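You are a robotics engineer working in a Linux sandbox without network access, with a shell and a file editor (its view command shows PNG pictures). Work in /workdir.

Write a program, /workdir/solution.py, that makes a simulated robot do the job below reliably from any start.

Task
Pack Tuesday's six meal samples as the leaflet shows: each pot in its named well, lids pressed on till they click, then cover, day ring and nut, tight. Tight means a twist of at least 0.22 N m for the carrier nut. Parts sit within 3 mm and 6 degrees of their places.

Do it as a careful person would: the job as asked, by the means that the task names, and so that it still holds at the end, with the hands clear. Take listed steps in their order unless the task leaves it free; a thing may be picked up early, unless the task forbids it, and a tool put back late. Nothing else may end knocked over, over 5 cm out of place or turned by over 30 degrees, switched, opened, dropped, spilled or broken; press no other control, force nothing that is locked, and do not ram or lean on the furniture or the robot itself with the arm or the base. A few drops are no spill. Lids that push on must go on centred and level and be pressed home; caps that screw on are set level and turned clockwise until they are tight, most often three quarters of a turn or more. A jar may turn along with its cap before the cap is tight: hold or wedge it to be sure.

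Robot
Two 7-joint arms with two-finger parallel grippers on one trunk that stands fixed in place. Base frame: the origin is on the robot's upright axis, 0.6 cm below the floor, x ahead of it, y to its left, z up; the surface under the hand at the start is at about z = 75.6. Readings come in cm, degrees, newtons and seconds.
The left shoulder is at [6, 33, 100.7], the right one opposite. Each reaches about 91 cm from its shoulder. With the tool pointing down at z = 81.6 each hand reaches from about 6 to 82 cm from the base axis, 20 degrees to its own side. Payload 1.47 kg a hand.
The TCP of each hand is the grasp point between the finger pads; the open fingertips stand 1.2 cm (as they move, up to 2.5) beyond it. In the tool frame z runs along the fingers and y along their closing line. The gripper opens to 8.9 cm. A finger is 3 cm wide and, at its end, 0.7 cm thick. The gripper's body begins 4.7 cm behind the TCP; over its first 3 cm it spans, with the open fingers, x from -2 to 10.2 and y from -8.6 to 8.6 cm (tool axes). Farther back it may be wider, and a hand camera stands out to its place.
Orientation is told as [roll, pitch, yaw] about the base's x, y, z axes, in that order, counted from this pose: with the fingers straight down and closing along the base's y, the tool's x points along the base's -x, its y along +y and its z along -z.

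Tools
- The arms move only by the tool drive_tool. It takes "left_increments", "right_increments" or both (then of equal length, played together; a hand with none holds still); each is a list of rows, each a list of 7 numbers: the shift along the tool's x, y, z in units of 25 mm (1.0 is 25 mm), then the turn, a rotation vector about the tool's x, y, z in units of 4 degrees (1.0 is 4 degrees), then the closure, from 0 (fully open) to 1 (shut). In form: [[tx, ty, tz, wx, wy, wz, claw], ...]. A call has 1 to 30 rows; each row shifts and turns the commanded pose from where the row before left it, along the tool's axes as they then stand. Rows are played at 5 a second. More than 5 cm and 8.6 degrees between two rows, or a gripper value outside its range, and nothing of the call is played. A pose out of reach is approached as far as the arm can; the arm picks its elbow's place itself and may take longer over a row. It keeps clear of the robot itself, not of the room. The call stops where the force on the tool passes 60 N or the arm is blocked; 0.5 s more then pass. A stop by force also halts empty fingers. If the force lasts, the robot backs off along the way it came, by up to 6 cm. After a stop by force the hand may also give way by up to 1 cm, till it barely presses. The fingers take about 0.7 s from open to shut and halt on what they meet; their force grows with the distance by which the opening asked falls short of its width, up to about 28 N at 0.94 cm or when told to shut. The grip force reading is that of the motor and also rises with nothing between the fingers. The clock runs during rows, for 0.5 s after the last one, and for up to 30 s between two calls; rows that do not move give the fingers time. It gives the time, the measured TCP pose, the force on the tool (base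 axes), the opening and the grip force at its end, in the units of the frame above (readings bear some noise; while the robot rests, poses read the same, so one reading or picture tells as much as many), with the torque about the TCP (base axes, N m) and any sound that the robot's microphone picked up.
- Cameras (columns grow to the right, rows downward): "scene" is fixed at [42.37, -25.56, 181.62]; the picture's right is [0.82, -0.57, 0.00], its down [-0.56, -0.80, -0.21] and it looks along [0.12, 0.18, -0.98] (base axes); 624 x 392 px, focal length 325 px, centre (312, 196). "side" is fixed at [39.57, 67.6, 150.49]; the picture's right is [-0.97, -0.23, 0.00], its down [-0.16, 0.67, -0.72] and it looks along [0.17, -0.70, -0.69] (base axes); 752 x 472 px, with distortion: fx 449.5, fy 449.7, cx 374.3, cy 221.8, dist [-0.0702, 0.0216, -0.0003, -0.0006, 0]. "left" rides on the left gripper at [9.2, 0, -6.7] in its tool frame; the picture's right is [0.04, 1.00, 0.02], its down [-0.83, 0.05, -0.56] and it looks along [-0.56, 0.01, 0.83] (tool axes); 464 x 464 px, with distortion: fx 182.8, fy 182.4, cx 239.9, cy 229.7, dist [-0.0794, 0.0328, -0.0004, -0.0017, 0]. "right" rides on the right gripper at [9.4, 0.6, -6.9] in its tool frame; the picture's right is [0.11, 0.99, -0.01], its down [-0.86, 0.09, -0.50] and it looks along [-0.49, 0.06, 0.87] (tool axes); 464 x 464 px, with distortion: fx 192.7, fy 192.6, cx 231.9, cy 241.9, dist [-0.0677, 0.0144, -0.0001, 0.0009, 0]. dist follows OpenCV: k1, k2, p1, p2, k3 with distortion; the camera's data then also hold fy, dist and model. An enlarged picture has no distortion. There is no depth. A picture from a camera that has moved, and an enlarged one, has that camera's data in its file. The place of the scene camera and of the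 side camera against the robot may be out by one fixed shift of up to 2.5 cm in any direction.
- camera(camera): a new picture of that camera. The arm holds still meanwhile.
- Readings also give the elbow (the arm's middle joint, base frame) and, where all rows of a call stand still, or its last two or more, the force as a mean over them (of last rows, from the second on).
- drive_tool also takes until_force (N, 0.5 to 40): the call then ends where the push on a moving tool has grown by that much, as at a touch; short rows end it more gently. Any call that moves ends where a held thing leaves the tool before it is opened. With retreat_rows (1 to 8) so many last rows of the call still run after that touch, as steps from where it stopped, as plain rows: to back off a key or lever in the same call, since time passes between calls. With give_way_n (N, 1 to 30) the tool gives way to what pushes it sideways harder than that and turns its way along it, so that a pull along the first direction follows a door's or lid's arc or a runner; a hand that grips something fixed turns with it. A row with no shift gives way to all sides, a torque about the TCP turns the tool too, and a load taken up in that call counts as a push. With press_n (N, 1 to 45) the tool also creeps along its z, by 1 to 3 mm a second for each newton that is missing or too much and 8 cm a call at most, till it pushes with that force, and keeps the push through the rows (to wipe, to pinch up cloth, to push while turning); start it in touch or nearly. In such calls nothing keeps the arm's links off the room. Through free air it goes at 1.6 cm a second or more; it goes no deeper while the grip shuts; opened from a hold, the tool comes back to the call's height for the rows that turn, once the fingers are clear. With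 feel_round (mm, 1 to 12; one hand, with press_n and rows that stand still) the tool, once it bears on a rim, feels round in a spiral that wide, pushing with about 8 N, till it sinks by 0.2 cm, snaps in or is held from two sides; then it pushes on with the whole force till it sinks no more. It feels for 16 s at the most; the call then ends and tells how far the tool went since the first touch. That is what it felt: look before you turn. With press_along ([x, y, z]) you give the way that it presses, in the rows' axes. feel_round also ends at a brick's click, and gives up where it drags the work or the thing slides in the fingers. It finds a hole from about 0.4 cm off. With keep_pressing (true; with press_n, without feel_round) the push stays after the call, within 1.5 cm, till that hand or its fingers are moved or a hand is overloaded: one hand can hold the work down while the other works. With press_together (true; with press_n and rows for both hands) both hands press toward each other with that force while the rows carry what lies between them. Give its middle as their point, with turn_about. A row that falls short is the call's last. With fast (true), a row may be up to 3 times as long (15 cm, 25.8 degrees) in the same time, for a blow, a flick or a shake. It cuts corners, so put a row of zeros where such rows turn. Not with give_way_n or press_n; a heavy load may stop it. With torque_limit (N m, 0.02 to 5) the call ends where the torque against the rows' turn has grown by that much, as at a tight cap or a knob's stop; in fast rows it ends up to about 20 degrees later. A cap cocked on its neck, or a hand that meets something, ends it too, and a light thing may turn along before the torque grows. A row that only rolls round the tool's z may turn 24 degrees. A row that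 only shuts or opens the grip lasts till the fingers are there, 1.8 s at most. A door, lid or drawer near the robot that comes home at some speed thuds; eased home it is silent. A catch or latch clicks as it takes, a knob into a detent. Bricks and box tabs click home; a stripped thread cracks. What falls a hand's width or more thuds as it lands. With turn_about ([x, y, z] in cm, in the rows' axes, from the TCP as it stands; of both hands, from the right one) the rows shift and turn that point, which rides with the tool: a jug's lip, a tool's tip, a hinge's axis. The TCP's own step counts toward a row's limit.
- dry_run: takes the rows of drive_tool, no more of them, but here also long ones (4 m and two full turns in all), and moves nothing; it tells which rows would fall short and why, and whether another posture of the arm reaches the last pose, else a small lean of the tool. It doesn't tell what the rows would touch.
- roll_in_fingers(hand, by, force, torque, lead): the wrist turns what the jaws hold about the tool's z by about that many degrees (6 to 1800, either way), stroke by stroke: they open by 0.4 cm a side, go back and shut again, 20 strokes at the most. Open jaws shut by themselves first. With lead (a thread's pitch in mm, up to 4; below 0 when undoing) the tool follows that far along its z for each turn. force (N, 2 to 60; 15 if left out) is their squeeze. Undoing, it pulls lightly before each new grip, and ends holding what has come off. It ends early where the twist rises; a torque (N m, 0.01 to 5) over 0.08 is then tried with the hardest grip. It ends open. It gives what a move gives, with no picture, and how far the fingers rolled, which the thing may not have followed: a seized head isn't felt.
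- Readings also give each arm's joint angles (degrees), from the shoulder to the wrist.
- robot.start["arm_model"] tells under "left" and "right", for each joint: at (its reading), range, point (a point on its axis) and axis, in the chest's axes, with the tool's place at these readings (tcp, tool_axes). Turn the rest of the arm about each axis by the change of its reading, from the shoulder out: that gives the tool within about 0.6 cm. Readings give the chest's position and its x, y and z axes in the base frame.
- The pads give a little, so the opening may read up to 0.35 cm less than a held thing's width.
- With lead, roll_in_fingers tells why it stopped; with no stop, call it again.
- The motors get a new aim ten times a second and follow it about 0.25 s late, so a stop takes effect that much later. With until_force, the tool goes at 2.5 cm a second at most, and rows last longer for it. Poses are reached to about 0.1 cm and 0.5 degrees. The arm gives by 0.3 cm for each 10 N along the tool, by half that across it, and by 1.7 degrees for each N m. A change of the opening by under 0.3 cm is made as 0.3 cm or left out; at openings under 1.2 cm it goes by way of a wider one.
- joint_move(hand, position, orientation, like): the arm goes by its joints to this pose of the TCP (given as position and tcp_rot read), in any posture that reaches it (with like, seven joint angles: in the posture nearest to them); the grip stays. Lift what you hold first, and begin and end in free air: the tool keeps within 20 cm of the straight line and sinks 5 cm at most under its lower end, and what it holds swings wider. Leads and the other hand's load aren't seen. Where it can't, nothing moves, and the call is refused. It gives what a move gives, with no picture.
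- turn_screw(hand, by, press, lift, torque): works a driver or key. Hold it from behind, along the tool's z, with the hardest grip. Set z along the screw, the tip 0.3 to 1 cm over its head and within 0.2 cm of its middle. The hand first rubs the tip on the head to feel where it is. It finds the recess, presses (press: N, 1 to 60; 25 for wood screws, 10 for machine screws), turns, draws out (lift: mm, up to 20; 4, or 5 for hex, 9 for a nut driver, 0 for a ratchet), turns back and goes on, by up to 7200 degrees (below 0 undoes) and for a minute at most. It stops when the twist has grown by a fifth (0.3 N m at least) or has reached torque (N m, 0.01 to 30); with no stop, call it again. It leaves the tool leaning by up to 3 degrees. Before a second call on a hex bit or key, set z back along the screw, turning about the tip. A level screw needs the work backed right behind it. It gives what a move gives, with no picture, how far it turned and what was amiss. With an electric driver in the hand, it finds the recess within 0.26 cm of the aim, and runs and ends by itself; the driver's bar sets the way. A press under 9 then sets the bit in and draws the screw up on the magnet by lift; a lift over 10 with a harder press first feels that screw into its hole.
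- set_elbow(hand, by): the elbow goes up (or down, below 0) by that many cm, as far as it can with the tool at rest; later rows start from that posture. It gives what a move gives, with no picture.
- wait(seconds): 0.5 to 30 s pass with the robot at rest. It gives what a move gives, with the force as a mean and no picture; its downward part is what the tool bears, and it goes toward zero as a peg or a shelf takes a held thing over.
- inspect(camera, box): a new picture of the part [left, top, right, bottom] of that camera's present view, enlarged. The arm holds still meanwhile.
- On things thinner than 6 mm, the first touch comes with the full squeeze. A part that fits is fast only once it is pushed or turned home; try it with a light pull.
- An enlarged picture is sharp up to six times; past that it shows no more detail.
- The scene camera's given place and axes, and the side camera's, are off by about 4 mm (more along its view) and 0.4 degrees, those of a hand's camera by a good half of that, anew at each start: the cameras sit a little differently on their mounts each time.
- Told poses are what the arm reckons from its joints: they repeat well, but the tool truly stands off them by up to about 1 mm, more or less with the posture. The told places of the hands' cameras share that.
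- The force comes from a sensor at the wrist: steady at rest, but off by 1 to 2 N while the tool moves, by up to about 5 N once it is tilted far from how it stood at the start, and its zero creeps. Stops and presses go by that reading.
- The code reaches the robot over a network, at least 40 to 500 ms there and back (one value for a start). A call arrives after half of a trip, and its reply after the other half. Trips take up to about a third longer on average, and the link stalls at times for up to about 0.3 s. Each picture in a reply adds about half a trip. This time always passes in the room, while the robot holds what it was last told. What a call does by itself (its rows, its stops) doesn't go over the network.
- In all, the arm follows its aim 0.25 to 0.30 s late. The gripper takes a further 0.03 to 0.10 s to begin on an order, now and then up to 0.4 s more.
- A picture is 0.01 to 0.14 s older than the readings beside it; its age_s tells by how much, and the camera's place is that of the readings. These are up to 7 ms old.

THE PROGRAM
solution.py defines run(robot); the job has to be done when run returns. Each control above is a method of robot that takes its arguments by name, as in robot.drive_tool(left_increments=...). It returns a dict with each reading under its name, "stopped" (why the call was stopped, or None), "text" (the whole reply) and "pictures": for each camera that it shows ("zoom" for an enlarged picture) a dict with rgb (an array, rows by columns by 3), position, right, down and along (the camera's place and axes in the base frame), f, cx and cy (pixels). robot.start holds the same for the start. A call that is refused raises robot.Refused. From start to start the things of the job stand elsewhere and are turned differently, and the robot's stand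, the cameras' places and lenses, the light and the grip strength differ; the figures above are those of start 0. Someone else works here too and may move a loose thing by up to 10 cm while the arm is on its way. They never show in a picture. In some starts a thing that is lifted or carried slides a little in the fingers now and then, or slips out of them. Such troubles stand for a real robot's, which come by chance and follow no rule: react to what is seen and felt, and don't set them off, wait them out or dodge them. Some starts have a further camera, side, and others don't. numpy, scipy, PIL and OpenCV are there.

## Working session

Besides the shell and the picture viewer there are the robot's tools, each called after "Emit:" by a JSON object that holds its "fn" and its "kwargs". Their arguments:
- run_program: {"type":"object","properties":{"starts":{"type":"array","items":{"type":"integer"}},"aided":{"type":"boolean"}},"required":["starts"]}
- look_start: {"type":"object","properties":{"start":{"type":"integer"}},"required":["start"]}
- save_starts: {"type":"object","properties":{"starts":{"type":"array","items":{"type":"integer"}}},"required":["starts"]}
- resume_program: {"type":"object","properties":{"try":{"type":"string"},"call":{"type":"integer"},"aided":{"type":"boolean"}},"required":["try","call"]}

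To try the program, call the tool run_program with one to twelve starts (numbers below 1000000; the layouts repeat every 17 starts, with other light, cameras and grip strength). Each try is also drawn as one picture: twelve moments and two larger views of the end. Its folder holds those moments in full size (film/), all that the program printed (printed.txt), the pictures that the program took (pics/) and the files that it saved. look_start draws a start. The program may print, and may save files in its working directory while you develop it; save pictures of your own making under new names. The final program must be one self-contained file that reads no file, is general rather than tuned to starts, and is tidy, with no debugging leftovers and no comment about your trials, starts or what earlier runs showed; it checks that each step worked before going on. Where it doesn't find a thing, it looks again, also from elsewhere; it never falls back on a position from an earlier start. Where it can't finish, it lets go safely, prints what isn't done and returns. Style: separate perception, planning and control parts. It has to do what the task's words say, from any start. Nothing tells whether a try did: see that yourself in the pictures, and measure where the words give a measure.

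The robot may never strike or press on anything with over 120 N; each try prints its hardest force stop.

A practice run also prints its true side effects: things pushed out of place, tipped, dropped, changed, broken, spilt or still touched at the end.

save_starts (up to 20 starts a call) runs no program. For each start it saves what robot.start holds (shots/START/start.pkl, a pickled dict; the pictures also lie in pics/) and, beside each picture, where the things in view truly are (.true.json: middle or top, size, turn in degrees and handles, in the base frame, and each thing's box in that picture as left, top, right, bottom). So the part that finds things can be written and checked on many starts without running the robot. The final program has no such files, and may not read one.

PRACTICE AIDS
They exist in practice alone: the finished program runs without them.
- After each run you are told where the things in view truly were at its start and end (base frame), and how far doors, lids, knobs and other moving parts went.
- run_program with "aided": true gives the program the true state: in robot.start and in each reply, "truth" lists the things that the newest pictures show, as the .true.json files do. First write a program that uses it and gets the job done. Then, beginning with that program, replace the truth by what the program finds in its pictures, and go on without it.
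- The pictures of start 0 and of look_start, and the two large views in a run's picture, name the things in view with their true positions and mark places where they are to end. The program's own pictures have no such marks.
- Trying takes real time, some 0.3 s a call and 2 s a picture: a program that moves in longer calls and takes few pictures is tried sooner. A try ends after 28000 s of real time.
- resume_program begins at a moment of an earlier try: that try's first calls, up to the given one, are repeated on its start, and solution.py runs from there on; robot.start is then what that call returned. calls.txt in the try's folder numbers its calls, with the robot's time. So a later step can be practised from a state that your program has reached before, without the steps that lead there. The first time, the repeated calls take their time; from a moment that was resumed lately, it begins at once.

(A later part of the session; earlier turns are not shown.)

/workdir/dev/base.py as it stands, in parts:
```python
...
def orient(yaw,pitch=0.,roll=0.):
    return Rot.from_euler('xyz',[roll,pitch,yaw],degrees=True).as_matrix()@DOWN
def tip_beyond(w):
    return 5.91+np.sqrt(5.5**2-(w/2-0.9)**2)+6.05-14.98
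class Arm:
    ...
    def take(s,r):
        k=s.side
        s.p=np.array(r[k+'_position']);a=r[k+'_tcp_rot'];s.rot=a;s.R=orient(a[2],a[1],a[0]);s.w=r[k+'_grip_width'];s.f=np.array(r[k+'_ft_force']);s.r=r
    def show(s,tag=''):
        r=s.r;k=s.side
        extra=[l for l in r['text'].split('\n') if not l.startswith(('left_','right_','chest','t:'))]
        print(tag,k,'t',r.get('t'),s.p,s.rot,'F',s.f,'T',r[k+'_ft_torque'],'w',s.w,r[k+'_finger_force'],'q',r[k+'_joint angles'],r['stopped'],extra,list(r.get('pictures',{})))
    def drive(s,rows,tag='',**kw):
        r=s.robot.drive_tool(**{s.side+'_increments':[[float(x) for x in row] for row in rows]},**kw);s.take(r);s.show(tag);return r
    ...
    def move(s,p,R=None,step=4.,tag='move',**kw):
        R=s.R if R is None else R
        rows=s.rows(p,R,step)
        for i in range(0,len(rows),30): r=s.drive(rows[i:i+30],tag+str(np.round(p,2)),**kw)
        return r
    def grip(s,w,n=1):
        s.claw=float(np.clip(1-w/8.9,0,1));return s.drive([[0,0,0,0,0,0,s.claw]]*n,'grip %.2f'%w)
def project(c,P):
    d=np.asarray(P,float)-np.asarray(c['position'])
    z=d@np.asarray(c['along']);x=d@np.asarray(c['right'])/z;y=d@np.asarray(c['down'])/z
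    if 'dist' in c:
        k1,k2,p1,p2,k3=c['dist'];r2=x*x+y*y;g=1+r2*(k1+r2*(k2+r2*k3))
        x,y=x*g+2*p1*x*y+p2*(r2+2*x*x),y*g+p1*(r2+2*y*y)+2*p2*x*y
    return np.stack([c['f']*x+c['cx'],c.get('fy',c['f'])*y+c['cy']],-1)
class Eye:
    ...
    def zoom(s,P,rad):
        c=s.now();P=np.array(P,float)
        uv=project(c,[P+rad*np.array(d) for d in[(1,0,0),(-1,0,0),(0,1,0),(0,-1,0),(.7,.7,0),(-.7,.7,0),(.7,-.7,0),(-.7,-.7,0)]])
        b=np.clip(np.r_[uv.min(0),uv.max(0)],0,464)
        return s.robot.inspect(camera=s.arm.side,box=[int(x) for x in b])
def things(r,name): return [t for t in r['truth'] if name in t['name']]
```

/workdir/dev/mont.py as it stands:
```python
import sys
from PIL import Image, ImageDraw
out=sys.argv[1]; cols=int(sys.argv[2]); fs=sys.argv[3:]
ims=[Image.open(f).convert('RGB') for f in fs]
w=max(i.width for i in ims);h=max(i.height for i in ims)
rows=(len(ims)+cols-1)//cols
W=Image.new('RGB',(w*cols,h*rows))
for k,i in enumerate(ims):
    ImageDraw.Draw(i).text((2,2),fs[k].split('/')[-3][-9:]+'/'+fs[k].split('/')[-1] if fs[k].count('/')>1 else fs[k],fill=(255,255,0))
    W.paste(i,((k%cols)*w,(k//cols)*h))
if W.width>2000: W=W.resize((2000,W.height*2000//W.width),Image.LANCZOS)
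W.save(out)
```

Emit:
{"fn": "run_program", "kwargs": {"starts": [0], "aided": true}}

```text
start 0: the program ran to its end; ended at 37 s after 32 calls; force stops 0; side effects: none; picture: runs/005_start0/film.png
truly, at the start (base frame, cm): sample carrier middle [62.3, -3.1, 81.9], turned -98.0 degrees; soup sample pot middle [59.2, -29.2, 79.1], turned -14.0 degrees; stew sample pot middle [62.4, 28.2, 79.1], turned 115.0 degrees; peas sample pot middle [61.2, 21.2, 79.1], turned 69.0 degrees; mash sample pot middle [57.7, -19.3, 79.1], turned 122.0 degrees; carrots sample pot middle [59.5, 13.5, 79.1], turned 99.0 degrees; berries sample pot middle [59.6, -36.0, 79.1], turned -124.0 degrees; carrier cover middle [74.6, 16.6, 77.0], turned 121.0 degrees; tuesday ring middle [66.3, -29.8, 76.7], turned -25.0 degrees; sample lid middle [52.7, 16.2, 76.9], turned -68.0 degrees; sample lid middle [51.9, 33.0, 76.9], turned -55.0 degrees; sample lid middle [54.1, 24.0, 76.9], turned -26.0 degrees; sample lid middle [47.2, -37.1, 76.9], turned -76.0 degrees; sample lid middle [48.4, -20.2, 76.9], turned -153.0 degrees; sample lid middle [48.8, -29.7, 76.9], turned -55.0 degrees; carrier nut middle [77.0, -22.6, 77.0], turned -87.0 degrees
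truly, at the end (base frame, cm): sample carrier middle [62.3, -3.1, 81.9], turned -98.0 degrees; soup sample pot middle [59.2, -29.2, 79.1], turned -14.0 degrees; stew sample pot middle [62.4, 28.2, 79.1], turned 115.0 degrees; peas sample pot middle [61.2, 21.2, 79.1], turned 69.0 degrees; mash sample pot middle [57.7, -19.3, 79.1], turned 122.0 degrees; carrots sample pot middle [59.5, 13.5, 79.1], turned 99.0 degrees; berries sample pot middle [59.6, -36.0, 79.1], turned -124.0 degrees; carrier cover middle [74.6, 16.6, 77.0], turned 121.0 degrees; tuesday ring middle [66.3, -29.8, 76.7], turned -25.0 degrees; sample lid middle [52.7, 16.2, 76.9], turned -68.0 degrees; sample lid middle [51.9, 33.0, 76.9], turned -55.0 degrees; sample lid middle [54.1, 24.0, 76.9], turned -26.0 degrees; sample lid middle [47.2, -37.1, 76.9], turned -76.0 degrees; sample lid middle [48.4, -20.2, 76.9], turned -153.0 degrees; sample lid middle [48.8, -29.7, 76.9], turned -55.0 degrees; carrier nut middle [77.0, -22.6, 77.0], turned -87.0 degrees
6], 'yaw': -55.0, 'tilt': 0, 'foot_top_z': [76.1, 77.7]}, {'name': 'carrier nut', 'centre': [77.0, -22.6, 77.0], 'size': [3.4, 3.4, 1.9], 'yaw': -87.0, 'tilt': 0, 'foot_top_z': [76.1, 78.0]}], 'pictures': {}}
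[62, -3, 85] {'stopped': None, 'text': 'every row is in reach', 'every row is in reach': '', 'truth': [{'name': 'sample carrier', 'centre': [62.3, -3.1, 81.9], 'size': [22.4, 22.4, 12.6], 'yaw': -98.0, 'tilt': 0, 'foot_top_z': [75.6, 88.2]}, {'name': 'soup sample pot', 'centre': [59.2, -29.2, 79.1], 'size': [5.3, 5.3, 5.9], 'yaw': -14.0, 'tilt': 0, 'foot_top_z': [76.1, 82.0]}, {'name': 'stew sample pot', 'centre': [62.4, 28.2, 79.1], 'size': [5.3, 5.3, 5.9], 'yaw': 115.0, 'tilt': 0, 'foot_top_z': [76.1, 82.0]}, {'name': 'peas sample pot', 'centre': [61.2, 21.2, 79.1], 'size': [5.3, 5.3, 5.9], 'yaw': 69.0, 'tilt': 0, 'foot_top_z': [76.1, 82.0]}, {'name': 'mash sample pot', 'centre': [57.7, -19.3, 79.1], 'size': [5.3, 5.3, 5.9], 'yaw': 122.0, 'tilt': 0, 'foot_top_z': [76.1, 82.0]}, {'name': 'carrots sample pot', 'centre': [59.5, 13.5, 79.1], 'size': [5.3, 5.3, 5.9], 'yaw': 99.0, 'tilt': 0, 'foot_top_z': [76.1, 82.0]}, {'name': 'berries sample pot', 'centre': [59.6, -36.0, 79.1], 'size': [5.3, 5.3, 5.9], 'yaw': -124.0, 'tilt': 0, 'foot_top_z': [76.1, 82.0]}, {'name': 'carrier cover', 'centre': [74.6, 16.6, 77.0], 'size': [15.2, 15.2, 1.9], 'yaw': 121.0, 'tilt': 0, 'foot_top_z': [76.1, 78.0]}, {'name': 'tuesday ring', 'centre': [66.3, -29.8, 76.7], 'size': [5.3, 5.3, 1.3], 'yaw': -25.0, 'tilt': 0, 'foot_top_z': [76.1, 77.4]}, {'name': 'sample lid', 'centre': [52.7, 16.2, 76.9], 'size': [6.0, 6.0, 1.6], 'yaw': -68.0, 'tilt': 0, 'foot_top_z': [76.1, 77.7]}, {'name': 'sample lid', 'centre': [51.9, 33.0, 76.9], 'size': [6.0, 6.0, 1.6], 'yaw': -55.0, 'tilt': 0, 'foot_top_z': [76.1, 77.7]}, {'name': 'sample lid', 'centre': [54.1, 24.0, 76.9], 'size': [6.0, 6.0, 1.6], 'yaw': -26.0, 'tilt': 0, 'foot_top_z': [76.1, 77.7]}, {'name': 'sample lid', 'centre': [47.2, -37.1, 76.9], 'size':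 [6.0, 6.0, 1.6], 'yaw': -76.0, 'tilt': 0, 'foot_top_z': [76.1, 77.7]}, {'name': 'sample lid', 'centre': [48.4, -20.2, 76.9], 'size': [6.0, 6.0, 1.6], 'yaw': -153.0, 'tilt': 0, 'foot_top_z': [76.1, 77.7]}, {'name': 'sample lid', 'centre': [48.8, -29.7, 76.9], 'size': [6.0, 6.0, 1.6], 'yaw': -55.0, 'tilt': 0, 'foot_top_z': [76.1, 77.7]}, {'name': 'carrier nut', 'centre': [77.0, -22.6, 77.0], 'size': [3.4, 3.4, 1.9], 'yaw': -87.0, 'tilt': 0, 'foot_top_z': [76.1, 78.0]}], 'pictures': {}}
```

```bash
cd /workdir; cut -c1-520 runs/005_start0/printed.txt | sed "s/'truth'.*//"; ls runs/005_start0/pics/*.png | xargs -n1 basename | tr '\n' ' '
```

```text
<class 'list'> [{'name': 'sample carrier', 'centre': [62.3, -3.1, 81.9], 'size': [22.4, 22.4, 12.6], 'yaw': -98.0, 'tilt': 0, 'foot_top_z': [75.6, 88.2]}, {'name': 'soup sample pot', 'centre': [59.2, -29.2, 79.1], 'size': [5.3, 5.3, 5.9], 'yaw': -14.0, 'tilt': 0, 'foot_top_z': [76.1, 82.0]}, {'name': 'stew sample 
move[62.3 -3.1 98. ] left t 3.4 [62.3  -3.22 98.18] [0.0, 0.1, 0.0] F [-0.1 -0.1 -0.1] T [0.01, -0.01, 0.0] w 8.87 0.1 q [39.5, 46.5, -14.7, 47.7, 10.7, 86.9, -151.3] None ["left joints allow a turn about the tool's z of: [30.0, -340.0]"] []
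move[62.3 -3.1 98. ] left t 7.8 [62.3  -3.05 97.86] [-0.1, 0.1, 59.9] F [0.  0.  0.1] T [0.0, -0.01, 0.01] w 8.87 0.0 q [44.6, 47.0, -25.6, 49.6, 18.6, 86.4, -94.7] None ["left joints allow a turn about the tool's z of: [90.0, -280.0]"] []
move[62.3 -3.1 98. ] left t 11.5 [62.32 -3.06 97.98] [-0.2, 0.0, 120.4] F [-0.1 -0.1 -0.3] T [0.02, -0.02, 0.0] w 8.87 0.0 q [47.3, 48.4, -32.2, 48.7, 23.4, 87.8, -35.9] None ["left joints allow a turn about the tool's z of: [150.0, -220.0]"] []
move[62.3 -3.1 98. ] left t 15.1 [62.27 -3.1  98.  ] [-0.1, 0.0, 179.8] F [ 0.   0.1 -0.3] T [0.0, -0.01, 0.03] w 8.87 0.1 q [50.8, 50.9, -41.9, 47.7, 31.1, 89.9, 21.0] None ["left joints allow a turn about the tool's z of: [210.0, -160.0]"] []
move[62.3  2.9 93. ] left t 19.6 [62.4   2.89 93.04] [0.0, 0.0, 89.8] F [-0.1  0.   0.1] T [0.0, -0.02, 0.01] w 8.87 0.0 q [47.7, 39.2, -29.8, 72.3, 19.2, 73.3, -72.2] None ["left joints allow a turn about the tool's z of: [110.0, -260.0]"] []
move[54.3 -3.1 93. ] left t 24.1 [54.32 -3.06 92.98] [-0.1, -0.1, 0.1] F [ 0.   0.2 -0.1] T [-0.01, 0.0, 0.0] w 8.87 0.0 q [49.0, 28.2, -15.7, 86.2, 8.0, 66.5, -148.1] None ["left joints allow a turn about the tool's z of: [30.0, -350.0]"] []
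grip 0.00 left t 26.7 [54.32 -3.09 92.98] [-0.1, -0.1, 0.2] F [ 0.   0.1 -0.1] T [-0.01, 0.01, 0.0] w 0.0 22.9 q [49.0, 28.2, -15.7, 86.2, 8.1, 66.6, -147.9] None ["left joints allow a turn about the tool's z of: [30.0, -350.0]"] []
grip 6.00 left t 28.7 [54.32 -3.09 92.98] [-0.1, -0.1, 0.2] F [ 0.1  0.  -0.1] T [0.01, 0.01, 0.0] w 6.01 0.1 q [49.0, 28.2, -15.7, 86.2, 8.1, 66.6, -147.9] None ["left joints allow a turn about the tool's z of: [30.0, -350.0]"] []
grip 8.90 left t 30.4 [54.32 -3.09 92.98] [-0.1, -0.1, 0.2] F [ 0.   0.  -0.2] T [0.01, 0.0, 0.0] w 8.87 0.0 q [49.0, 28.2, -15.7, 86.2, 8.1, 66.6, -147.9] None ["left joints allow a turn about the tool's z of: [30.0, -350.0]"] []
move[ 55  24 100] left t 32.9 [55.01 24.09 99.99] [-0.1, 0.1, 0.0] F [ 0.2 -0.3  0.3] T [0.04, 0.01, -0.01] w 8.87 0.0 q [32.3, 4.7, -22.9, 106.3, 2.1, 69.4, -171.3] None ["left joints allow a turn about the tool's z of: [0.0, -350.0]"] []
move[ 55 -26 100] right t 35.1 [ 55.02 -26.02 100.07] [0.1, 0.1, 0.1] F [-0.5  0.   0.1] T [0.01, -0.08, 0.0] w 8.87 0.0 q [113.3, -33.2, -88.3, 104.9, -33.8, 78.5, -147.1] None ["right joints allow a turn about the tool's z of: [340.0, -40.0]"] []
[77, -22.6, 79] {'stopped': None, 'text': 'every row is in reach', 'every row is in reach': '', 
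[77, -5, 79] {'stopped': None, 'text': 'right hand would fall short: row 4 (row 4: joint 1 at its end (1 is at the shoulder); short by 7.8 cm and 0.0 degrees; no clear posture reaches the last pose from here; it does with the tool turned by [21.0, -21.0, 0.0] degrees about the base axes)', 'right hand would fall short': 'row 4 (row 4: joint 1 at its end (1 is at the shoulder); short by 7.8 cm and 0.0 degrees; no clear posture reaches the last pose from here; it does with the tool turned by [21.0, -21.0, 0.0] degree
[77, -5, 79] {'stopped': None, 'text': 'every row is in reach', 'every row is in reach': '', 
[62, -3, 85] {'stopped': None, 'text': 'right hand would fall short: row 3 (row 3: joint 7 at its end (1 is at the shoulder); short by 1.3 cm and 3.0 degrees; another posture of the arm reaches the last pose)', 'right hand would fall short': 'row 3 (row 3: joint 7 at its end (1 is at the shoulder); short by 1.3 cm and 3.0 degrees; another posture of the arm reaches the last pose)', 
[62, -3, 85] {'stopped': None, 'text': 'every row is in reach', 'every row is in reach': '', 
000_left.png 000_right.png 000_scene.png 000_side.png 002_left.png 003_zoom.png 006_left.png 007_zoom.png 009_left.png 010_zoom.png 013_left.png 014_zoom.png 016_left.png 017_zoom.png 020_left.png 021_zoom.png 024_left.png 026_left.png 030_left.png 032_right.png 
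```

```bash
cd /workdir; python3 dev/mont.py out/m2.png 4 runs/005_start0/pics/{002_left,003_zoom,009_left,017_zoom,021_zoom,026_left,030_left,032_right}.png
```

```text
(no output)
```

View /workdir/out/m2.png

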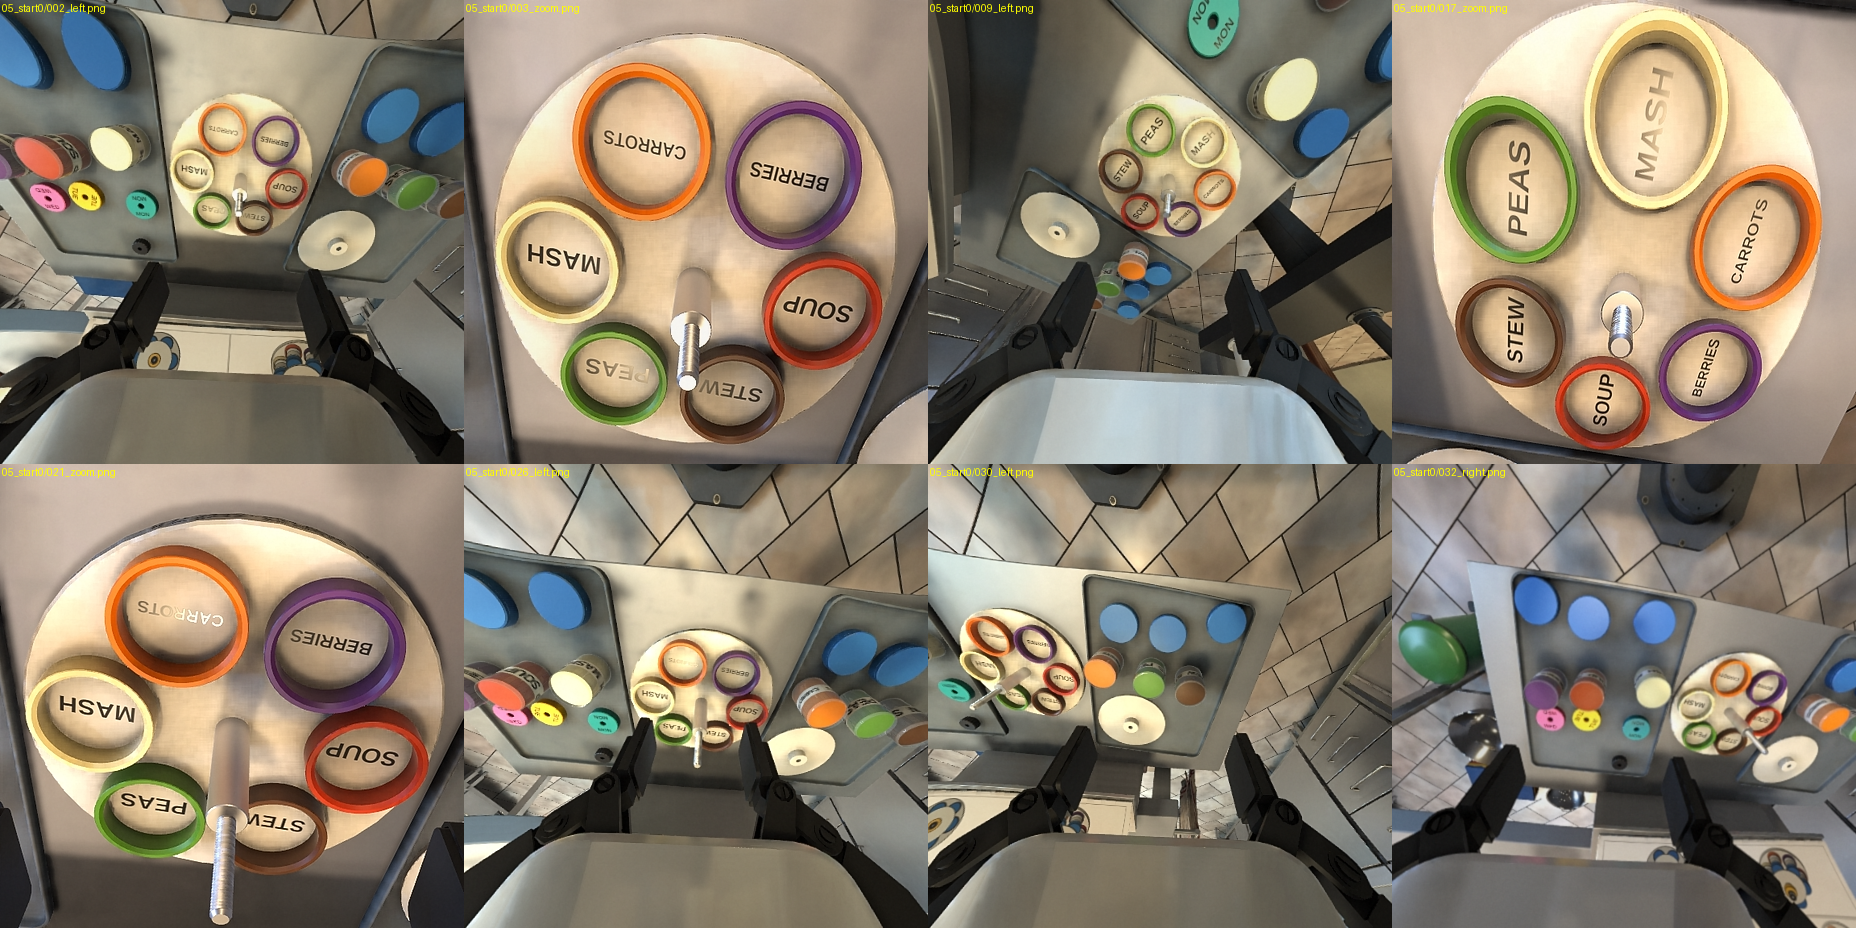

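```bash
cd /workdir; cat > dev/fitlib.py <<'E'
import sys; sys.path.insert(0,'/workdir/dev')
from base import *
from scipy.optimize import least_squares
from scipy.ndimage import map_coordinates, gaussian_filter1d
def load(f):
    c=json.load(open(f[:-4]+'.json'))
    for k in('position','right','down','along'):c[k]=np.array(c[k])
    c['rgb']=cv2.imread(f)[:,:,::-1].copy();return c
def corr(c,e):
    A=np.stack([c['right'],c['down'],c['along']],1)
    d=dict(c);d['position']=c['position']+A@e[:3];A=A@Rot.from_rotvec(np.radians(e[3:6])).as_matrix()
    d['right'],d['down'],d['along']=A.T;return d
def edges(c,P,N,k):
    uv=project(c,P);t=project(c,P+0.01*np.stack([-N[:,1],N[:,0],0*N[:,0]],1))-uv
    n=np.stack([t[:,1],-t[:,0]],1);n/=np.linalg.norm(n,axis=1)[:,None]
    s=np.arange(-k-2,k+2.01,.5)
    Q=(uv[:,None]+n[:,None]*s[None,:,None]-0.5).astype(np.float32)
    pr=cv2.remap(c['rgb'].astype(np.float32),Q[...,0],Q[...,1],cv2.INTER_LINEAR,borderMode=cv2.BORDER_REPLICATE)
    g=np.linalg.norm(gaussian_filter1d(pr,1.5,axis=1,order=1),axis=2)
    i=np.argmax(g[:,4:-4],1)+4;r=np.arange(len(i));a,b,cc=g[r,i-1],g[r,i],g[r,i+1]
    off=s[i]+.5*np.clip(.5*(a-cc)/(a-2*b+cc-1e-9),-1,1)
    ok=(b>3)&(b>=a)&(b>=cc)&(uv.min(1)>3)&(uv[:,0]<c['rgb'].shape[1]-3)&(uv[:,1]<c['rgb'].shape[0]-3)
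    return uv+n*off[:,None],n,ok
def fit(cams,model,p0,free,ks=(8,5,3,2,2),calib=True,draw=None,e0=None):
    p=dict(p0);e=np.zeros(6) if e0 is None else np.array(e0)
    for k in ks:
        obs=[]
        for c in cams:
            cc=corr(c,e);P,N,m=model(p,c);uv,n,ok=edges(cc,P,N,k);ok&=m;obs.append((uv[ok],n[ok],ok))
        def res(x):
            q=dict(p);q.update(zip(free,x));ee=x[len(free):] if calib else e;out=[]
            for c,(uv,n,ok) in zip(cams,obs):
                out.append(((project(corr(c,ee),model(q,c)[0][ok])-uv)*n).sum(1))
            out.append(ee/np.array([.3]*3+[.3]*3)*.3)
            return np.concatenate(out)
        r=least_squares(res,np.r_[[p[f] for f in free],e if calib else []],loss='cauchy',f_scale=k/4)
        p.update(zip(free,r.x))
        if calib:e=r.x[len(free):]
    print({k:round(float(v),3) for k,v in p.items()},'e',e.round(3),'mad',np.median(abs(r.fun)))
    if draw:
        ims=[]
        for c in cams:
            im=cv2.resize(c['rgb'][:,:,::-1],None,fx=2,fy=2,interpolation=cv2.INTER_CUBIC);P,N,m=model(p,c)
            for u in project(corr(c,e),P[m]):cv2.circle(im,(int(u[0]*2),int(u[1]*2)),1,(255,255,0),-1)
            ims.append(im)
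        cv2.imwrite(draw,np.hstack(ims[:2]))
    return p,e
TH=np.linspace(0,2*np.pi,90,endpoint=False);NN=np.stack([np.cos(TH),np.sin(TH),0*TH],1)
def arc(c,x,y,z,r,side):
    P=np.array([x,y,z])+r*NN;v=c['position']-P;d=(v*NN).sum(1)/np.linalg.norm(v,axis=1)
    return P,NN,(d>0.02 if side=='near' else d<-0.02 if side=='far' else d<9)
def cat(L):return [np.concatenate(x) for x in zip(*L)]
E
cat > dev/f1.py <<'E'
from fitlib import *
cams=[load(f'runs/005_start0/pics/{n}_zoom.png') for n in('021','017','003','007','010','014')]
def model(p,c):
    L=[]
    for i in range(6):
        a=np.radians(p['yaw']+60*i);x=p['x']+p['R']*np.cos(a);y=p['y']+p['R']*np.sin(a)
        L+=[arc(c,x,y,p['zt'],p['ro'],'far'),arc(c,x,y,p['zb'],p['ro'],'near'),arc(c,x,y,p['zc'],p['ri'],'near'),arc(c,x,y,p['zb'],p['ri'],'far')]
    if p['full']:
        L+=[arc(c,p['x'],p['y'],p['zb'],p['rb'],'far'),arc(c,p['x'],p['y'],p['zs'],p['rs'],'far'),arc(c,p['x'],p['y'],p['zp'],p['rp'],'far')]
    return cat(L)
p=dict(x=62.3,y=-3.1,yaw=-98,R=7.42,ro=3.25,ri=2.75,zt=78.2,zc=78,zb=76.7,rb=11.2,zs=83.2,rs=.95,zp=88.2,rp=.42,full=0)
p,e=fit(cams,model,p,['x','y','yaw','R'],ks=(14,10,6))
p,e=fit(cams,model,p,['x','y','yaw','R','ro','ri','zt','zc','zb'],e0=e)
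p['full']=1
p,e=fit(cams,model,p,[k for k in p if k!='full'],draw='out/f.png',e0=e)
for c in cams: fit([c],model,p,['x','y','yaw'],calib=False,e0=e,ks=(3,2))
E
python3 dev/f1.py | cut -c1-330
```

```text
{'x': 62.203, 'y': -3.138, 'yaw': -98.388, 'R': 7.336, 'ro': 3.25, 'ri': 2.75, 'zt': 78.2, 'zc': 78.0, 'zb': 76.7, 'rb': 11.2, 'zs': 83.2, 'rs': 0.95, 'zp': 88.2, 'rp': 0.42, 'full': 0.0} e [ 0.209 -0.135 -0.245  0.001 -0.049  0.053] mad 0.5543233389033454
{'x': 62.189, 'y': -3.134, 'yaw': -98.478, 'R': 7.285, 'ro': 3.214, 'ri': 2.72, 'zt': 83.538, 'zc': 83.366, 'zb': 82.116, 'rb': 11.2, 'zs': 83.2, 'rs': 0.95, 'zp': 88.2, 'rp': 0.42, 'full': 0.0} e [ 0.129  2.775 -4.524 -0.117 -0.15   0.11 ] mad 0.1999110122512875
{'x': 62.189, 'y': -3.134, 'yaw': -98.479, 'R': 7.285, 'ro': 3.215, 'ri': 2.719, 'zt': 83.688, 'zc': 83.515, 'zb': 82.269, 'rb': 11.018, 'zs': 84.251, 'rs': 0.969, 'zp': 88.281, 'rp': 0.36, 'full': 1.0} e [ 0.125  2.861 -4.652 -0.115 -0.15   0.111] mad 0.2188066285467373
{'x': 62.188, 'y': -3.133, 'yaw': -98.48, 'R': 7.285, 'ro': 3.215, 'ri': 2.719, 'zt': 83.688, 'zc': 83.515, 'zb': 82.269, 'rb': 11.018, 'zs': 84.251, 'rs': 0.969, 'zp': 88.281, 'rp': 0.36, 'full': 1.0} e [ 0.125  2.861 -4.652 -0.115 -0.15   0.111] mad 0.14932133755270527
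{'x': 62.188, 'y': -3.138, 'yaw': -98.481, 'R': 7.285, 'ro': 3.215, 'ri': 2.719, 'zt': 83.688, 'zc': 83.515, 'zb': 82.269, 'rb': 11.018, 'zs': 84.251, 'rs': 0.969, 'zp': 88.281, 'rp': 0.36, 'full': 1.0} e [ 0.125  2.861 -4.652 -0.115 -0.15   0.111] mad 0.13868788123224426
{'x': 62.207, 'y': -3.132, 'yaw': -98.468, 'R': 7.285, 'ro': 3.215, 'ri': 2.719, 'zt': 83.688, 'zc': 83.515, 'zb': 82.269, 'rb': 11.018, 'zs': 84.251, 'rs': 0.969, 'zp': 88.281, 'rp': 0.36, 'full': 1.0} e [ 0.125  2.861 -4.652 -0.115 -0.15   0.111] mad 0.1385910765402761
{'x': 62.183, 'y': -3.143, 'yaw': -98.504, 'R': 7.285, 'ro': 3.215, 'ri': 2.719, 'zt': 83.688, 'zc': 83.515, 'zb': 82.269, 'rb': 11.018, 'zs': 84.251, 'rs': 0.969, 'zp': 88.281, 'rp': 0.36, 'full': 1.0} e [ 0.125  2.861 -4.652 -0.115 -0.15   0.111] mad 0.13212251353510762
{'x': 62.173, 'y': -3.139, 'yaw': -98.487, 'R': 7.285, 'ro': 3.215, 'ri': 2.719, 'zt': 83.688, 'zc': 83.515, 'zb': 82.269, 'rb': 11.018, 'zs': 84.251, 'rs': 0.969, 'zp': 88.281, 'rp': 0.36, 'full': 1.0} e [ 0.125  2.861 -4.652 -0.115 -0.15   0.111] mad 0.13901660891688378
{'x': 62.194, 'y': -3.112, 'yaw': -98.464, 'R': 7.285, 'ro': 3.215, 'ri': 2.719, 'zt': 83.688, 'zc': 83.515, 'zb': 82.269, 'rb': 11.018, 'zs': 84.251, 'rs': 0.969, 'zp': 88.281, 'rp': 0.36, 'full': 1.0} e [ 0.125  2.861 -4.652 -0.115 -0.15   0.111] mad 0.1551901124570289
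```

View /workdir/out/f.png

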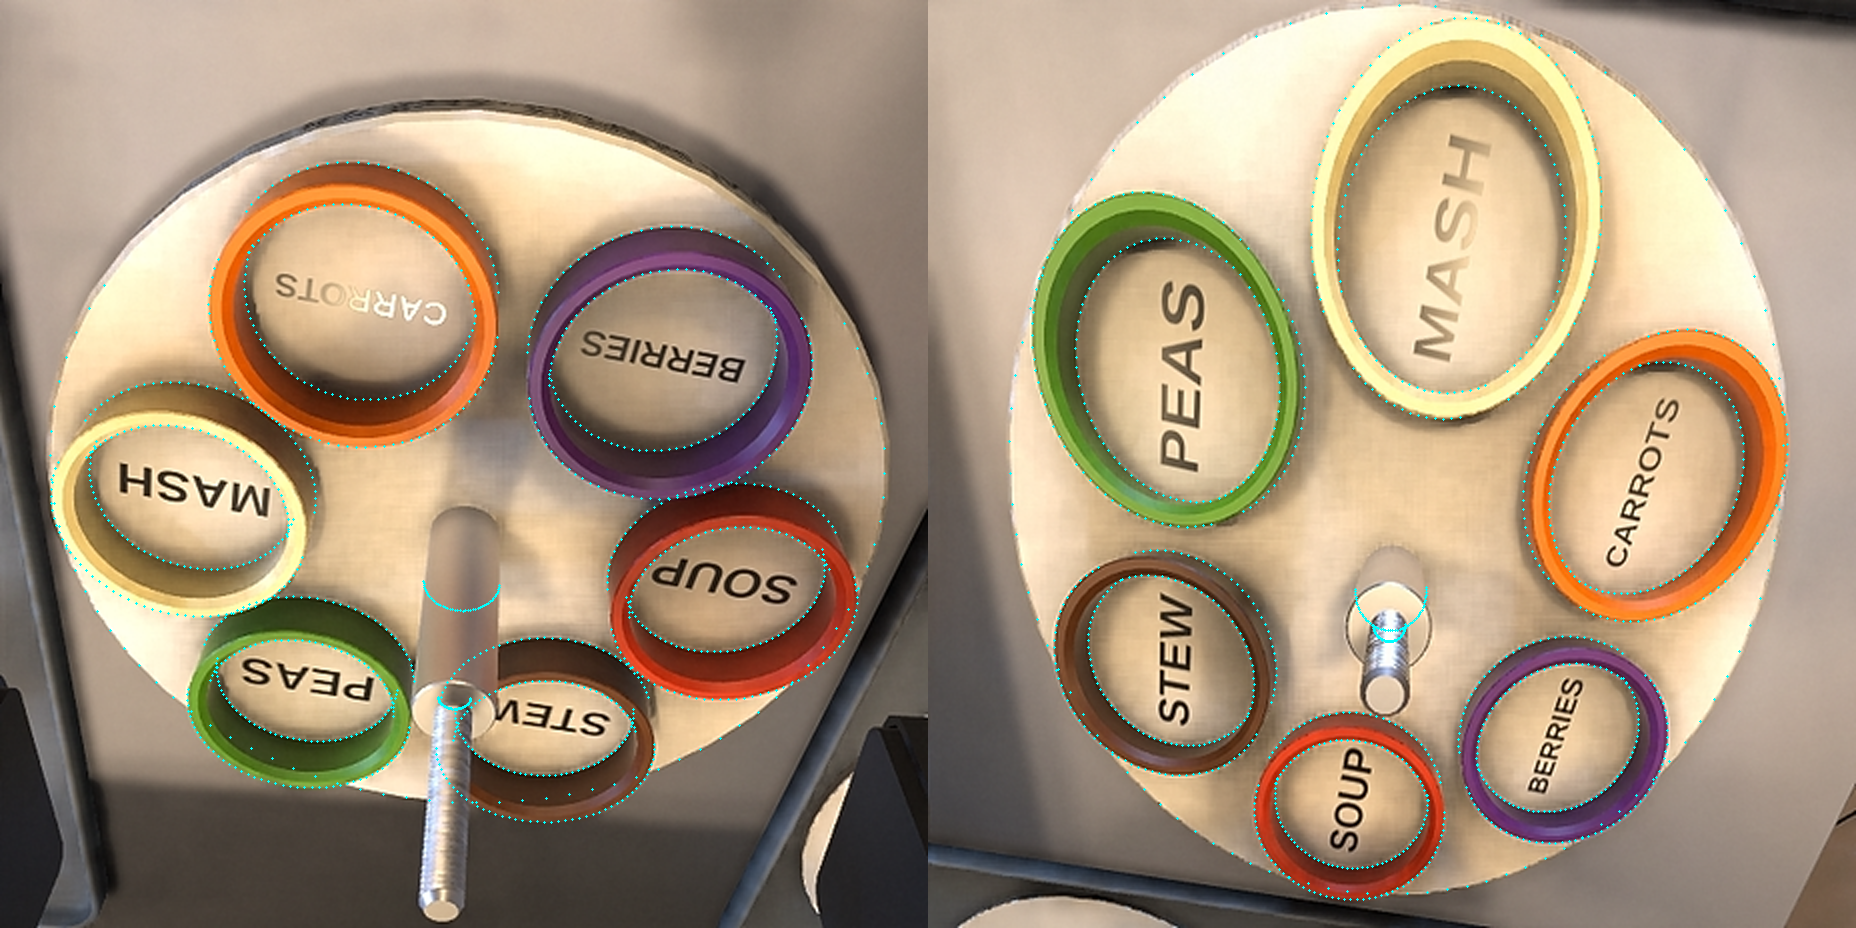

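```bash
cd /workdir; cat > dev/f1.py <<'E'
from fitlib import *
cams=[load(f'runs/005_start0/pics/{n}_zoom.png') for n in('021','017','003','007','010','014')]
def model(p,c):
    L=[]
    for i in range(6):
        a=np.radians(p['yaw']+60*i);x=p['x']+p['R']*np.cos(a);y=p['y']+p['R']*np.sin(a)
        L+=[arc(c,x,y,p['zt'],p['ro'],'far'),arc(c,x,y,p['zb'],p['ro'],'near'),arc(c,x,y,p['zc'],p['ri'],'near'),arc(c,x,y,p['zb'],p['ri'],'far')]
    if p['full']:
        L+=[arc(c,p['x'],p['y'],p['zb'],p['rb'],'far'),arc(c,p['x'],p['y'],p['zs'],p['rs'],'all'),arc(c,p['x'],p['y'],p['zp'],p['rp'],'all')]
    return cat(L)
p=dict(x=62.19,y=-3.13,yaw=-98.5,R=7.285,ro=3.215,ri=2.72,zt=78.1,zc=77.9,zb=76.66,rb=11.02,zs=83.2,rs=.95,zp=88.2,rp=.3,full=0)
p,e=fit(cams,model,p,['x','y','yaw'],ks=(14,10,6))
p,e=fit(cams,model,p,['x','y','yaw','R','ro','ri','zt','zc'],e0=e)
p['full']=1
p,e=fit(cams,model,p,[k for k in p if k not in('full','zb')],draw='out/f.png',e0=e)
E
python3 dev/f1.py | cut -c1-330; python3 -c "
import cv2
cv2.imwrite('/workdir/out/f.png',cv2.resize(cv2.imread('/workdir/out/f.png')[600:928,300:700],None,fx=2,fy=2))"
```

```text
{'x': 62.192, 'y': -3.128, 'yaw': -98.382, 'R': 7.285, 'ro': 3.215, 'ri': 2.72, 'zt': 78.1, 'zc': 77.9, 'zb': 76.66, 'rb': 11.02, 'zs': 83.2, 'rs': 0.95, 'zp': 88.2, 'rp': 0.3, 'full': 0.0} e [ 0.235 -0.29  -0.012 -0.144 -0.082  0.032] mad 0.3131466148356122
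{'x': 62.19, 'y': -3.128, 'yaw': -98.369, 'R': 7.277, 'ro': 3.211, 'ri': 2.717, 'zt': 78.08, 'zc': 77.909, 'zb': 76.66, 'rb': 11.02, 'zs': 83.2, 'rs': 0.95, 'zp': 88.2, 'rp': 0.3, 'full': 0.0} e [ 0.229 -0.301  0.018 -0.147 -0.069  0.031] mad 0.21152651723311583
{'x': 62.192, 'y': -3.128, 'yaw': -98.365, 'R': 7.279, 'ro': 3.212, 'ri': 2.717, 'zt': 78.078, 'zc': 77.907, 'zb': 76.66, 'rb': 11.011, 'zs': 83.133, 'rs': 0.918, 'zp': 87.982, 'rp': 0.318, 'full': 1.0} e [ 0.25  -0.291  0.013 -0.127 -0.107  0.01 ] mad 0.23956442816214502
```

View /workdir/out/f.png

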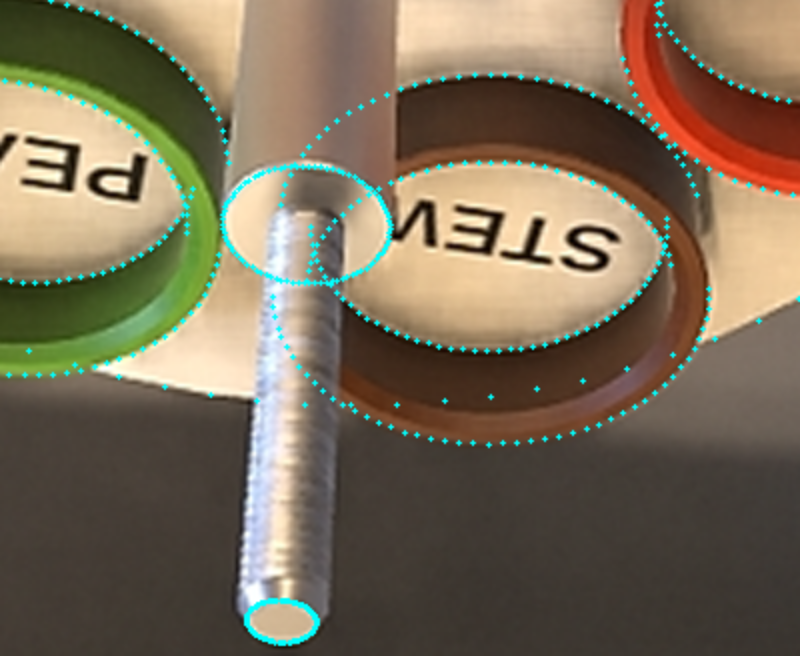

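```bash
cd /workdir; sed -i "s/if not l.startswith(('left_','right_','chest','t:'))/if not l.startswith(('left_','right_','chest','t:')) and 'joints allow' not in l/; s/,list(r.get('pictures',{})))/)/" dev/base.py; cat > dev/e2.py <<'E'
C=np.array([62.25,-3.12]);ZB=76.82
WELL={n:-98.4+60*i for i,n in enumerate(['mash','peas','stew','soup','berries','carrots'])}
def well(n):a=np.radians(WELL[n]);return C+7.28*np.array([np.cos(a),np.sin(a)])
def wyaw(n,sg):
    c=[WELL[n]-90+d+180*k for d in(-20,20) for k in range(-3,4)]
    return min([y for y in c if 10<y*sg<200],key=lambda y:abs(y-70*sg))
def run(robot):
    A={1:Arm(robot,'left'),-1:Arm(robot,'right')};E={k:Eye(robot,a) for k,a in A.items()}
    T=robot.start
    def park(sg): A[sg].move([45,C[1]+sg*30,100],orient(70*sg))
    park(1);park(-1)
    last=None
    for n in['peas','stew','soup','berries','mash','carrots']:
        t=things(T,n)[0];p=np.array(t['centre']);sg=1 if p[1]>C[1] else -1;a=A[sg];e=E[sg];top=t['foot_top_z'][1]
        if last and last!=sg:park(last)
        last=sg;print('---',n)
        z=top-2.5+tip_beyond(5.3)
        a.claw=1-7.3/8.9;a.move([p[0],p[1],94],orient(90*sg));a.move([p[0],p[1],z+5]);e.zoom([p[0],p[1],top-2],6)
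        a.move([p[0],p[1],z],step=2);a.grip(4.5);a.move([p[0],p[1],96]);w=well(n);R=orient(wyaw(n,sg))
        a.move([*w,96],R);zs=ZB+z-76.1;a.move([*w,zs+2.2],R);a.move([*w,zs+2.2],R);e.zoom([*w,zs],6)
        a.move([*w,zs-.4],R,step=.4,until_force=4);a.grip(6.3);a.move([*w,94],R)
    lids=things(T,'lid')
    for i,n in enumerate(['carrots','berries','soup','stew','peas','mash']):
        sg=1 if i<3 else -1;a=A[sg];e=E[sg]
        t=[t for t in lids if (t['centre'][1]-C[1])*sg>0][0];lids.remove(t);p=np.array(t['centre'])
        if last and last!=sg:park(last)
        last=sg;print('--- lid',n)
        z=76.1+.4+tip_beyond(6)
        a.claw=1-7.3/8.9;a.move([p[0],p[1],94],orient(45*sg));a.move([p[0],p[1],z+6]);e.zoom([p[0],p[1],77],5)
        a.move([p[0],p[1],z],step=2);a.grip(5);a.move([p[0],p[1],94]);w=well(n);R=orient(wyaw(n,sg))
        a.move([*w,94],R);zs=ZB+5.9+z-76.1;a.move([*w,zs+1],R);a.move([*w,zs+1],R);e.zoom([*w,zs-1],5)
        print('rim at',zs)
        a.move([*w,zs-1.6],R,step=.3,until_force=3);e.zoom([*w,zs-2],5)
        if i%2==0:
            for k in range(8):
                r=a.move(a.p-[0,0,.2],R,tag='push')
                if a.f[2]>45:break
            e.zoom([*w,zs-2],5);a.grip(7);a.move([*w,94],R)
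        else:
            a.grip(7);a.move([*w,zs+3],R);a.grip(0);e.zoom([*w,zs-2],5);a.move([*w,zs-2],R,step=.3,until_force=3)
            a.drive([[0]*6+[1]]*15,'press',press_n=45);a.move([*w,94],R)
        e.zoom([*w,zs-2],5)
    park(-1)
    print(robot.inspect(camera='side',box=[295,170,405,280])['truth'])
E
cat dev/base.py dev/e2.py > solution.py
```

```text
(no output)
```

Emit:
{"fn": "run_program", "kwargs": {"starts": [0], "aided": true}}

```text
start 0: the program ran to its end; ended at 342 s after 218 calls; force stops 0; side effects: none; picture: runs/006_start0/film.png
truly, at the start (base frame, cm): sample carrier middle [62.3, -3.1, 81.9], turned -98.0 degrees; soup sample pot middle [59.2, -29.2, 79.1], turned -14.0 degrees; stew sample pot middle [62.4, 28.2, 79.1], turned 115.0 degrees; peas sample pot middle [61.2, 21.2, 79.1], turned 69.0 degrees; mash sample pot middle [57.7, -19.3, 79.1], turned 122.0 degrees; carrots sample pot middle [59.5, 13.5, 79.1], turned 99.0 degrees; berries sample pot middle [59.6, -36.0, 79.1], turned -124.0 degrees; carrier cover middle [74.6, 16.6, 77.0], turned 121.0 degrees; tuesday ring middle [66.3, -29.8, 76.7], turned -25.0 degrees; sample lid middle [52.7, 16.2, 76.9], turned -68.0 degrees; sample lid middle [51.9, 33.0, 76.9], turned -55.0 degrees; sample lid middle [54.1, 24.0, 76.9], turned -26.0 degrees; sample lid middle [47.2, -37.1, 76.9], turned -76.0 degrees; sample lid middle [48.4, -20.2, 76.9], turned -153.0 degrees; sample lid middle [48.8, -29.7, 76.9], turned -55.0 degrees; carrier nut middle [77.0, -22.6, 77.0], turned -87.0 degrees
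truly, at the end (base frame, cm): sample carrier middle [62.9, -3.6, 81.9], turned -99.0 degrees; soup sample pot middle [63.9, -0.1, 81.2], turned 39.0 degrees; stew sample pot middle [69.6, -1.0, 79.8], turned 115.0 degrees; peas sample pot middle [67.1, -5.7, 81.3], turned 48.0 degrees; mash sample pot middle [61.6, -10.7, 79.8], turned -175.0 degrees; carrots sample pot middle [62.2, 18.1, 79.1], turned 97.0 degrees; berries sample pot middle [70.4, -38.4, 78.7], turned -116.0 degrees; carrier cover middle [74.7, 16.3, 77.0], turned 121.0 degrees; tuesday ring middle [66.8, -29.8, 76.7], turned -27.0 degrees; sample lid middle [55.3, -5.5, 79.1], turned -23.0 degrees; sample lid middle [57.2, 1.0, 79.1], turned -30.0 degrees; sample lid middle [64.0, 4.5, 79.4], turned 76.0 degrees; sample lid middle [69.5, 0.3, 82.9], turned -125.0 degrees; sample lid middle [72.1, -12.5, 77.8], turned -137.0 degrees; sample lid middle [61.6, -7.0, 80.0], turned -8.0 degrees; carrier nut middle [77.7, -22.9, 77.0], turned -89.0 degrees
 F [0.  0.3 0.3] T [-0.06, 0.01, -0.01] w 0.0 22.3 q [21.9, 27.8, 0.7, 89.4, 0.5, 64.3, -129.5] None ['stops so far: 1']
move[ 45.   -33.12 100.  ] right t 341.8 [ 45.06 -33.07 100.22] [-0.1, 0.2, -69.9] F [0.2 0.4 0.2] T [-0.08, 0.03, -0.02] w 0.0 23.1 q [10.4, -16.5, -9.5, 127.8, -2.7, 68.6, -107.9] None ['stops so far: 1']
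[{'name': 'sample carrier', 'centre': [62.9, -3.6, 81.9], 'size': [22.4, 22.4, 12.6], 'yaw': -99.0, 'tilt': 0, 'foot_top_z': [75.6, 88.2]}, {'name': 'soup sample pot', 'centre': [63.9, -0.1, 81.2], 'size': [5.3, 5.3, 5.9], 'yaw': 39.0, 'tilt': 4, 'foot_top_z': [78.1, 84.4]}, {'name': 'stew sample pot', 'centre': [69.6, -1.0, 79.8], 'size': [5.3, 5.3, 5.9], 'yaw': 115.0, 'tilt': 0, 'foot_top_z': [76.8, 82.8]}, {'name': 'peas sample pot', 'centre': [67.1, -5.7, 81.3], 'size': [5.3, 5.3, 5.9], 'yaw': 48.0, 'tilt': 0, 'foot_top_z': [78.3, 84.2]}, {'name': 'mash sample pot', 'centre': [61.6, -10.7, 79.8], 'size': [5.3, 5.3, 5.9], 'yaw': -175.0, 'tilt': 0, 'foot_top_z': [76.8, 82.8]}, {'name': 'carrots sample pot', 'centre': [62.2, 18.1, 79.1], 'size': [5.3, 5.3, 5.9], 'yaw': 97.0, 'tilt': 0, 'foot_top_z': [76.1, 82.0]}, {'name': 'berries sample pot', 'centre': [70.4, -38.4, 78.7], 'size': [5.3, 5.3, 5.9], 'yaw': -116.0, 'tilt': 89, 'foot_top_z': [75.6, 81.9]}, {'name': 'carrier cover', 'centre': [74.7, 16.3, 77.0], 'size': [15.2, 15.2, 1.9], 'yaw': 121.0, 'tilt': 0, 'foot_top_z': [76.1, 78.0]}, {'name': 'tuesday ring', 'centre': [66.8, -29.8, 76.7], 'size': [5.3, 5.3, 1.3], 'yaw': -27.0, 'tilt': 0, 'foot_top_z': [76.1, 77.4]}, {'name': 'sample lid', 'centre': [55.3, -5.5, 79.1], 'size': [6.0, 6.0, 1.6], 'yaw': -23.0, 'tilt': 0, 'foot_top_z': [78.3, 80.0]}, {'name': 'sample lid', 'centre': [57.2, 1.0, 79.1], 'size': [6.0, 6.0, 1.6], 'yaw': -30.0, 'tilt': 1, 'foot_top_z': [78.2, 80.0]}, {'name': 'sample lid', 'centre': [64.0, 4.5, 79.4], 'size': [6.0, 6.0, 1.6], 'yaw': 76.0, 'tilt': 140, 'foot_top_z': [76.4, 82.3]}, {'name': 'sample lid', 'centre': [69.5, 0.3, 82.9], 'size': [6.0, 6.0, 1.6], 'yaw': -125.0, 'tilt': 26, 'foot_top_z': [80.3, 85.5]}, {'name': 'sample lid', 'centre':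 [72.1, -12.5, 77.8], 'size': [6.0, 6.0, 1.6], 'yaw': -137.0, 'tilt': 148, 'foot_top_z': [75.4, 80.2]}, {'name': 'sample lid', 'centre': [61.6, -7.0, 80.0], 'size': [6.0, 6.0, 1.6], 'yaw': -8.0, 'tilt': 85, 'foot_top_z': [76.0, 84.0]}, {'name': 'carrier nut', 'centre': [77.7, -22.9, 77.0], 'size': [3.4, 3.4, 1.9], 'yaw': -89.0, 'tilt': 0, 'foot_top_z': [76.1, 78.0]}]
```

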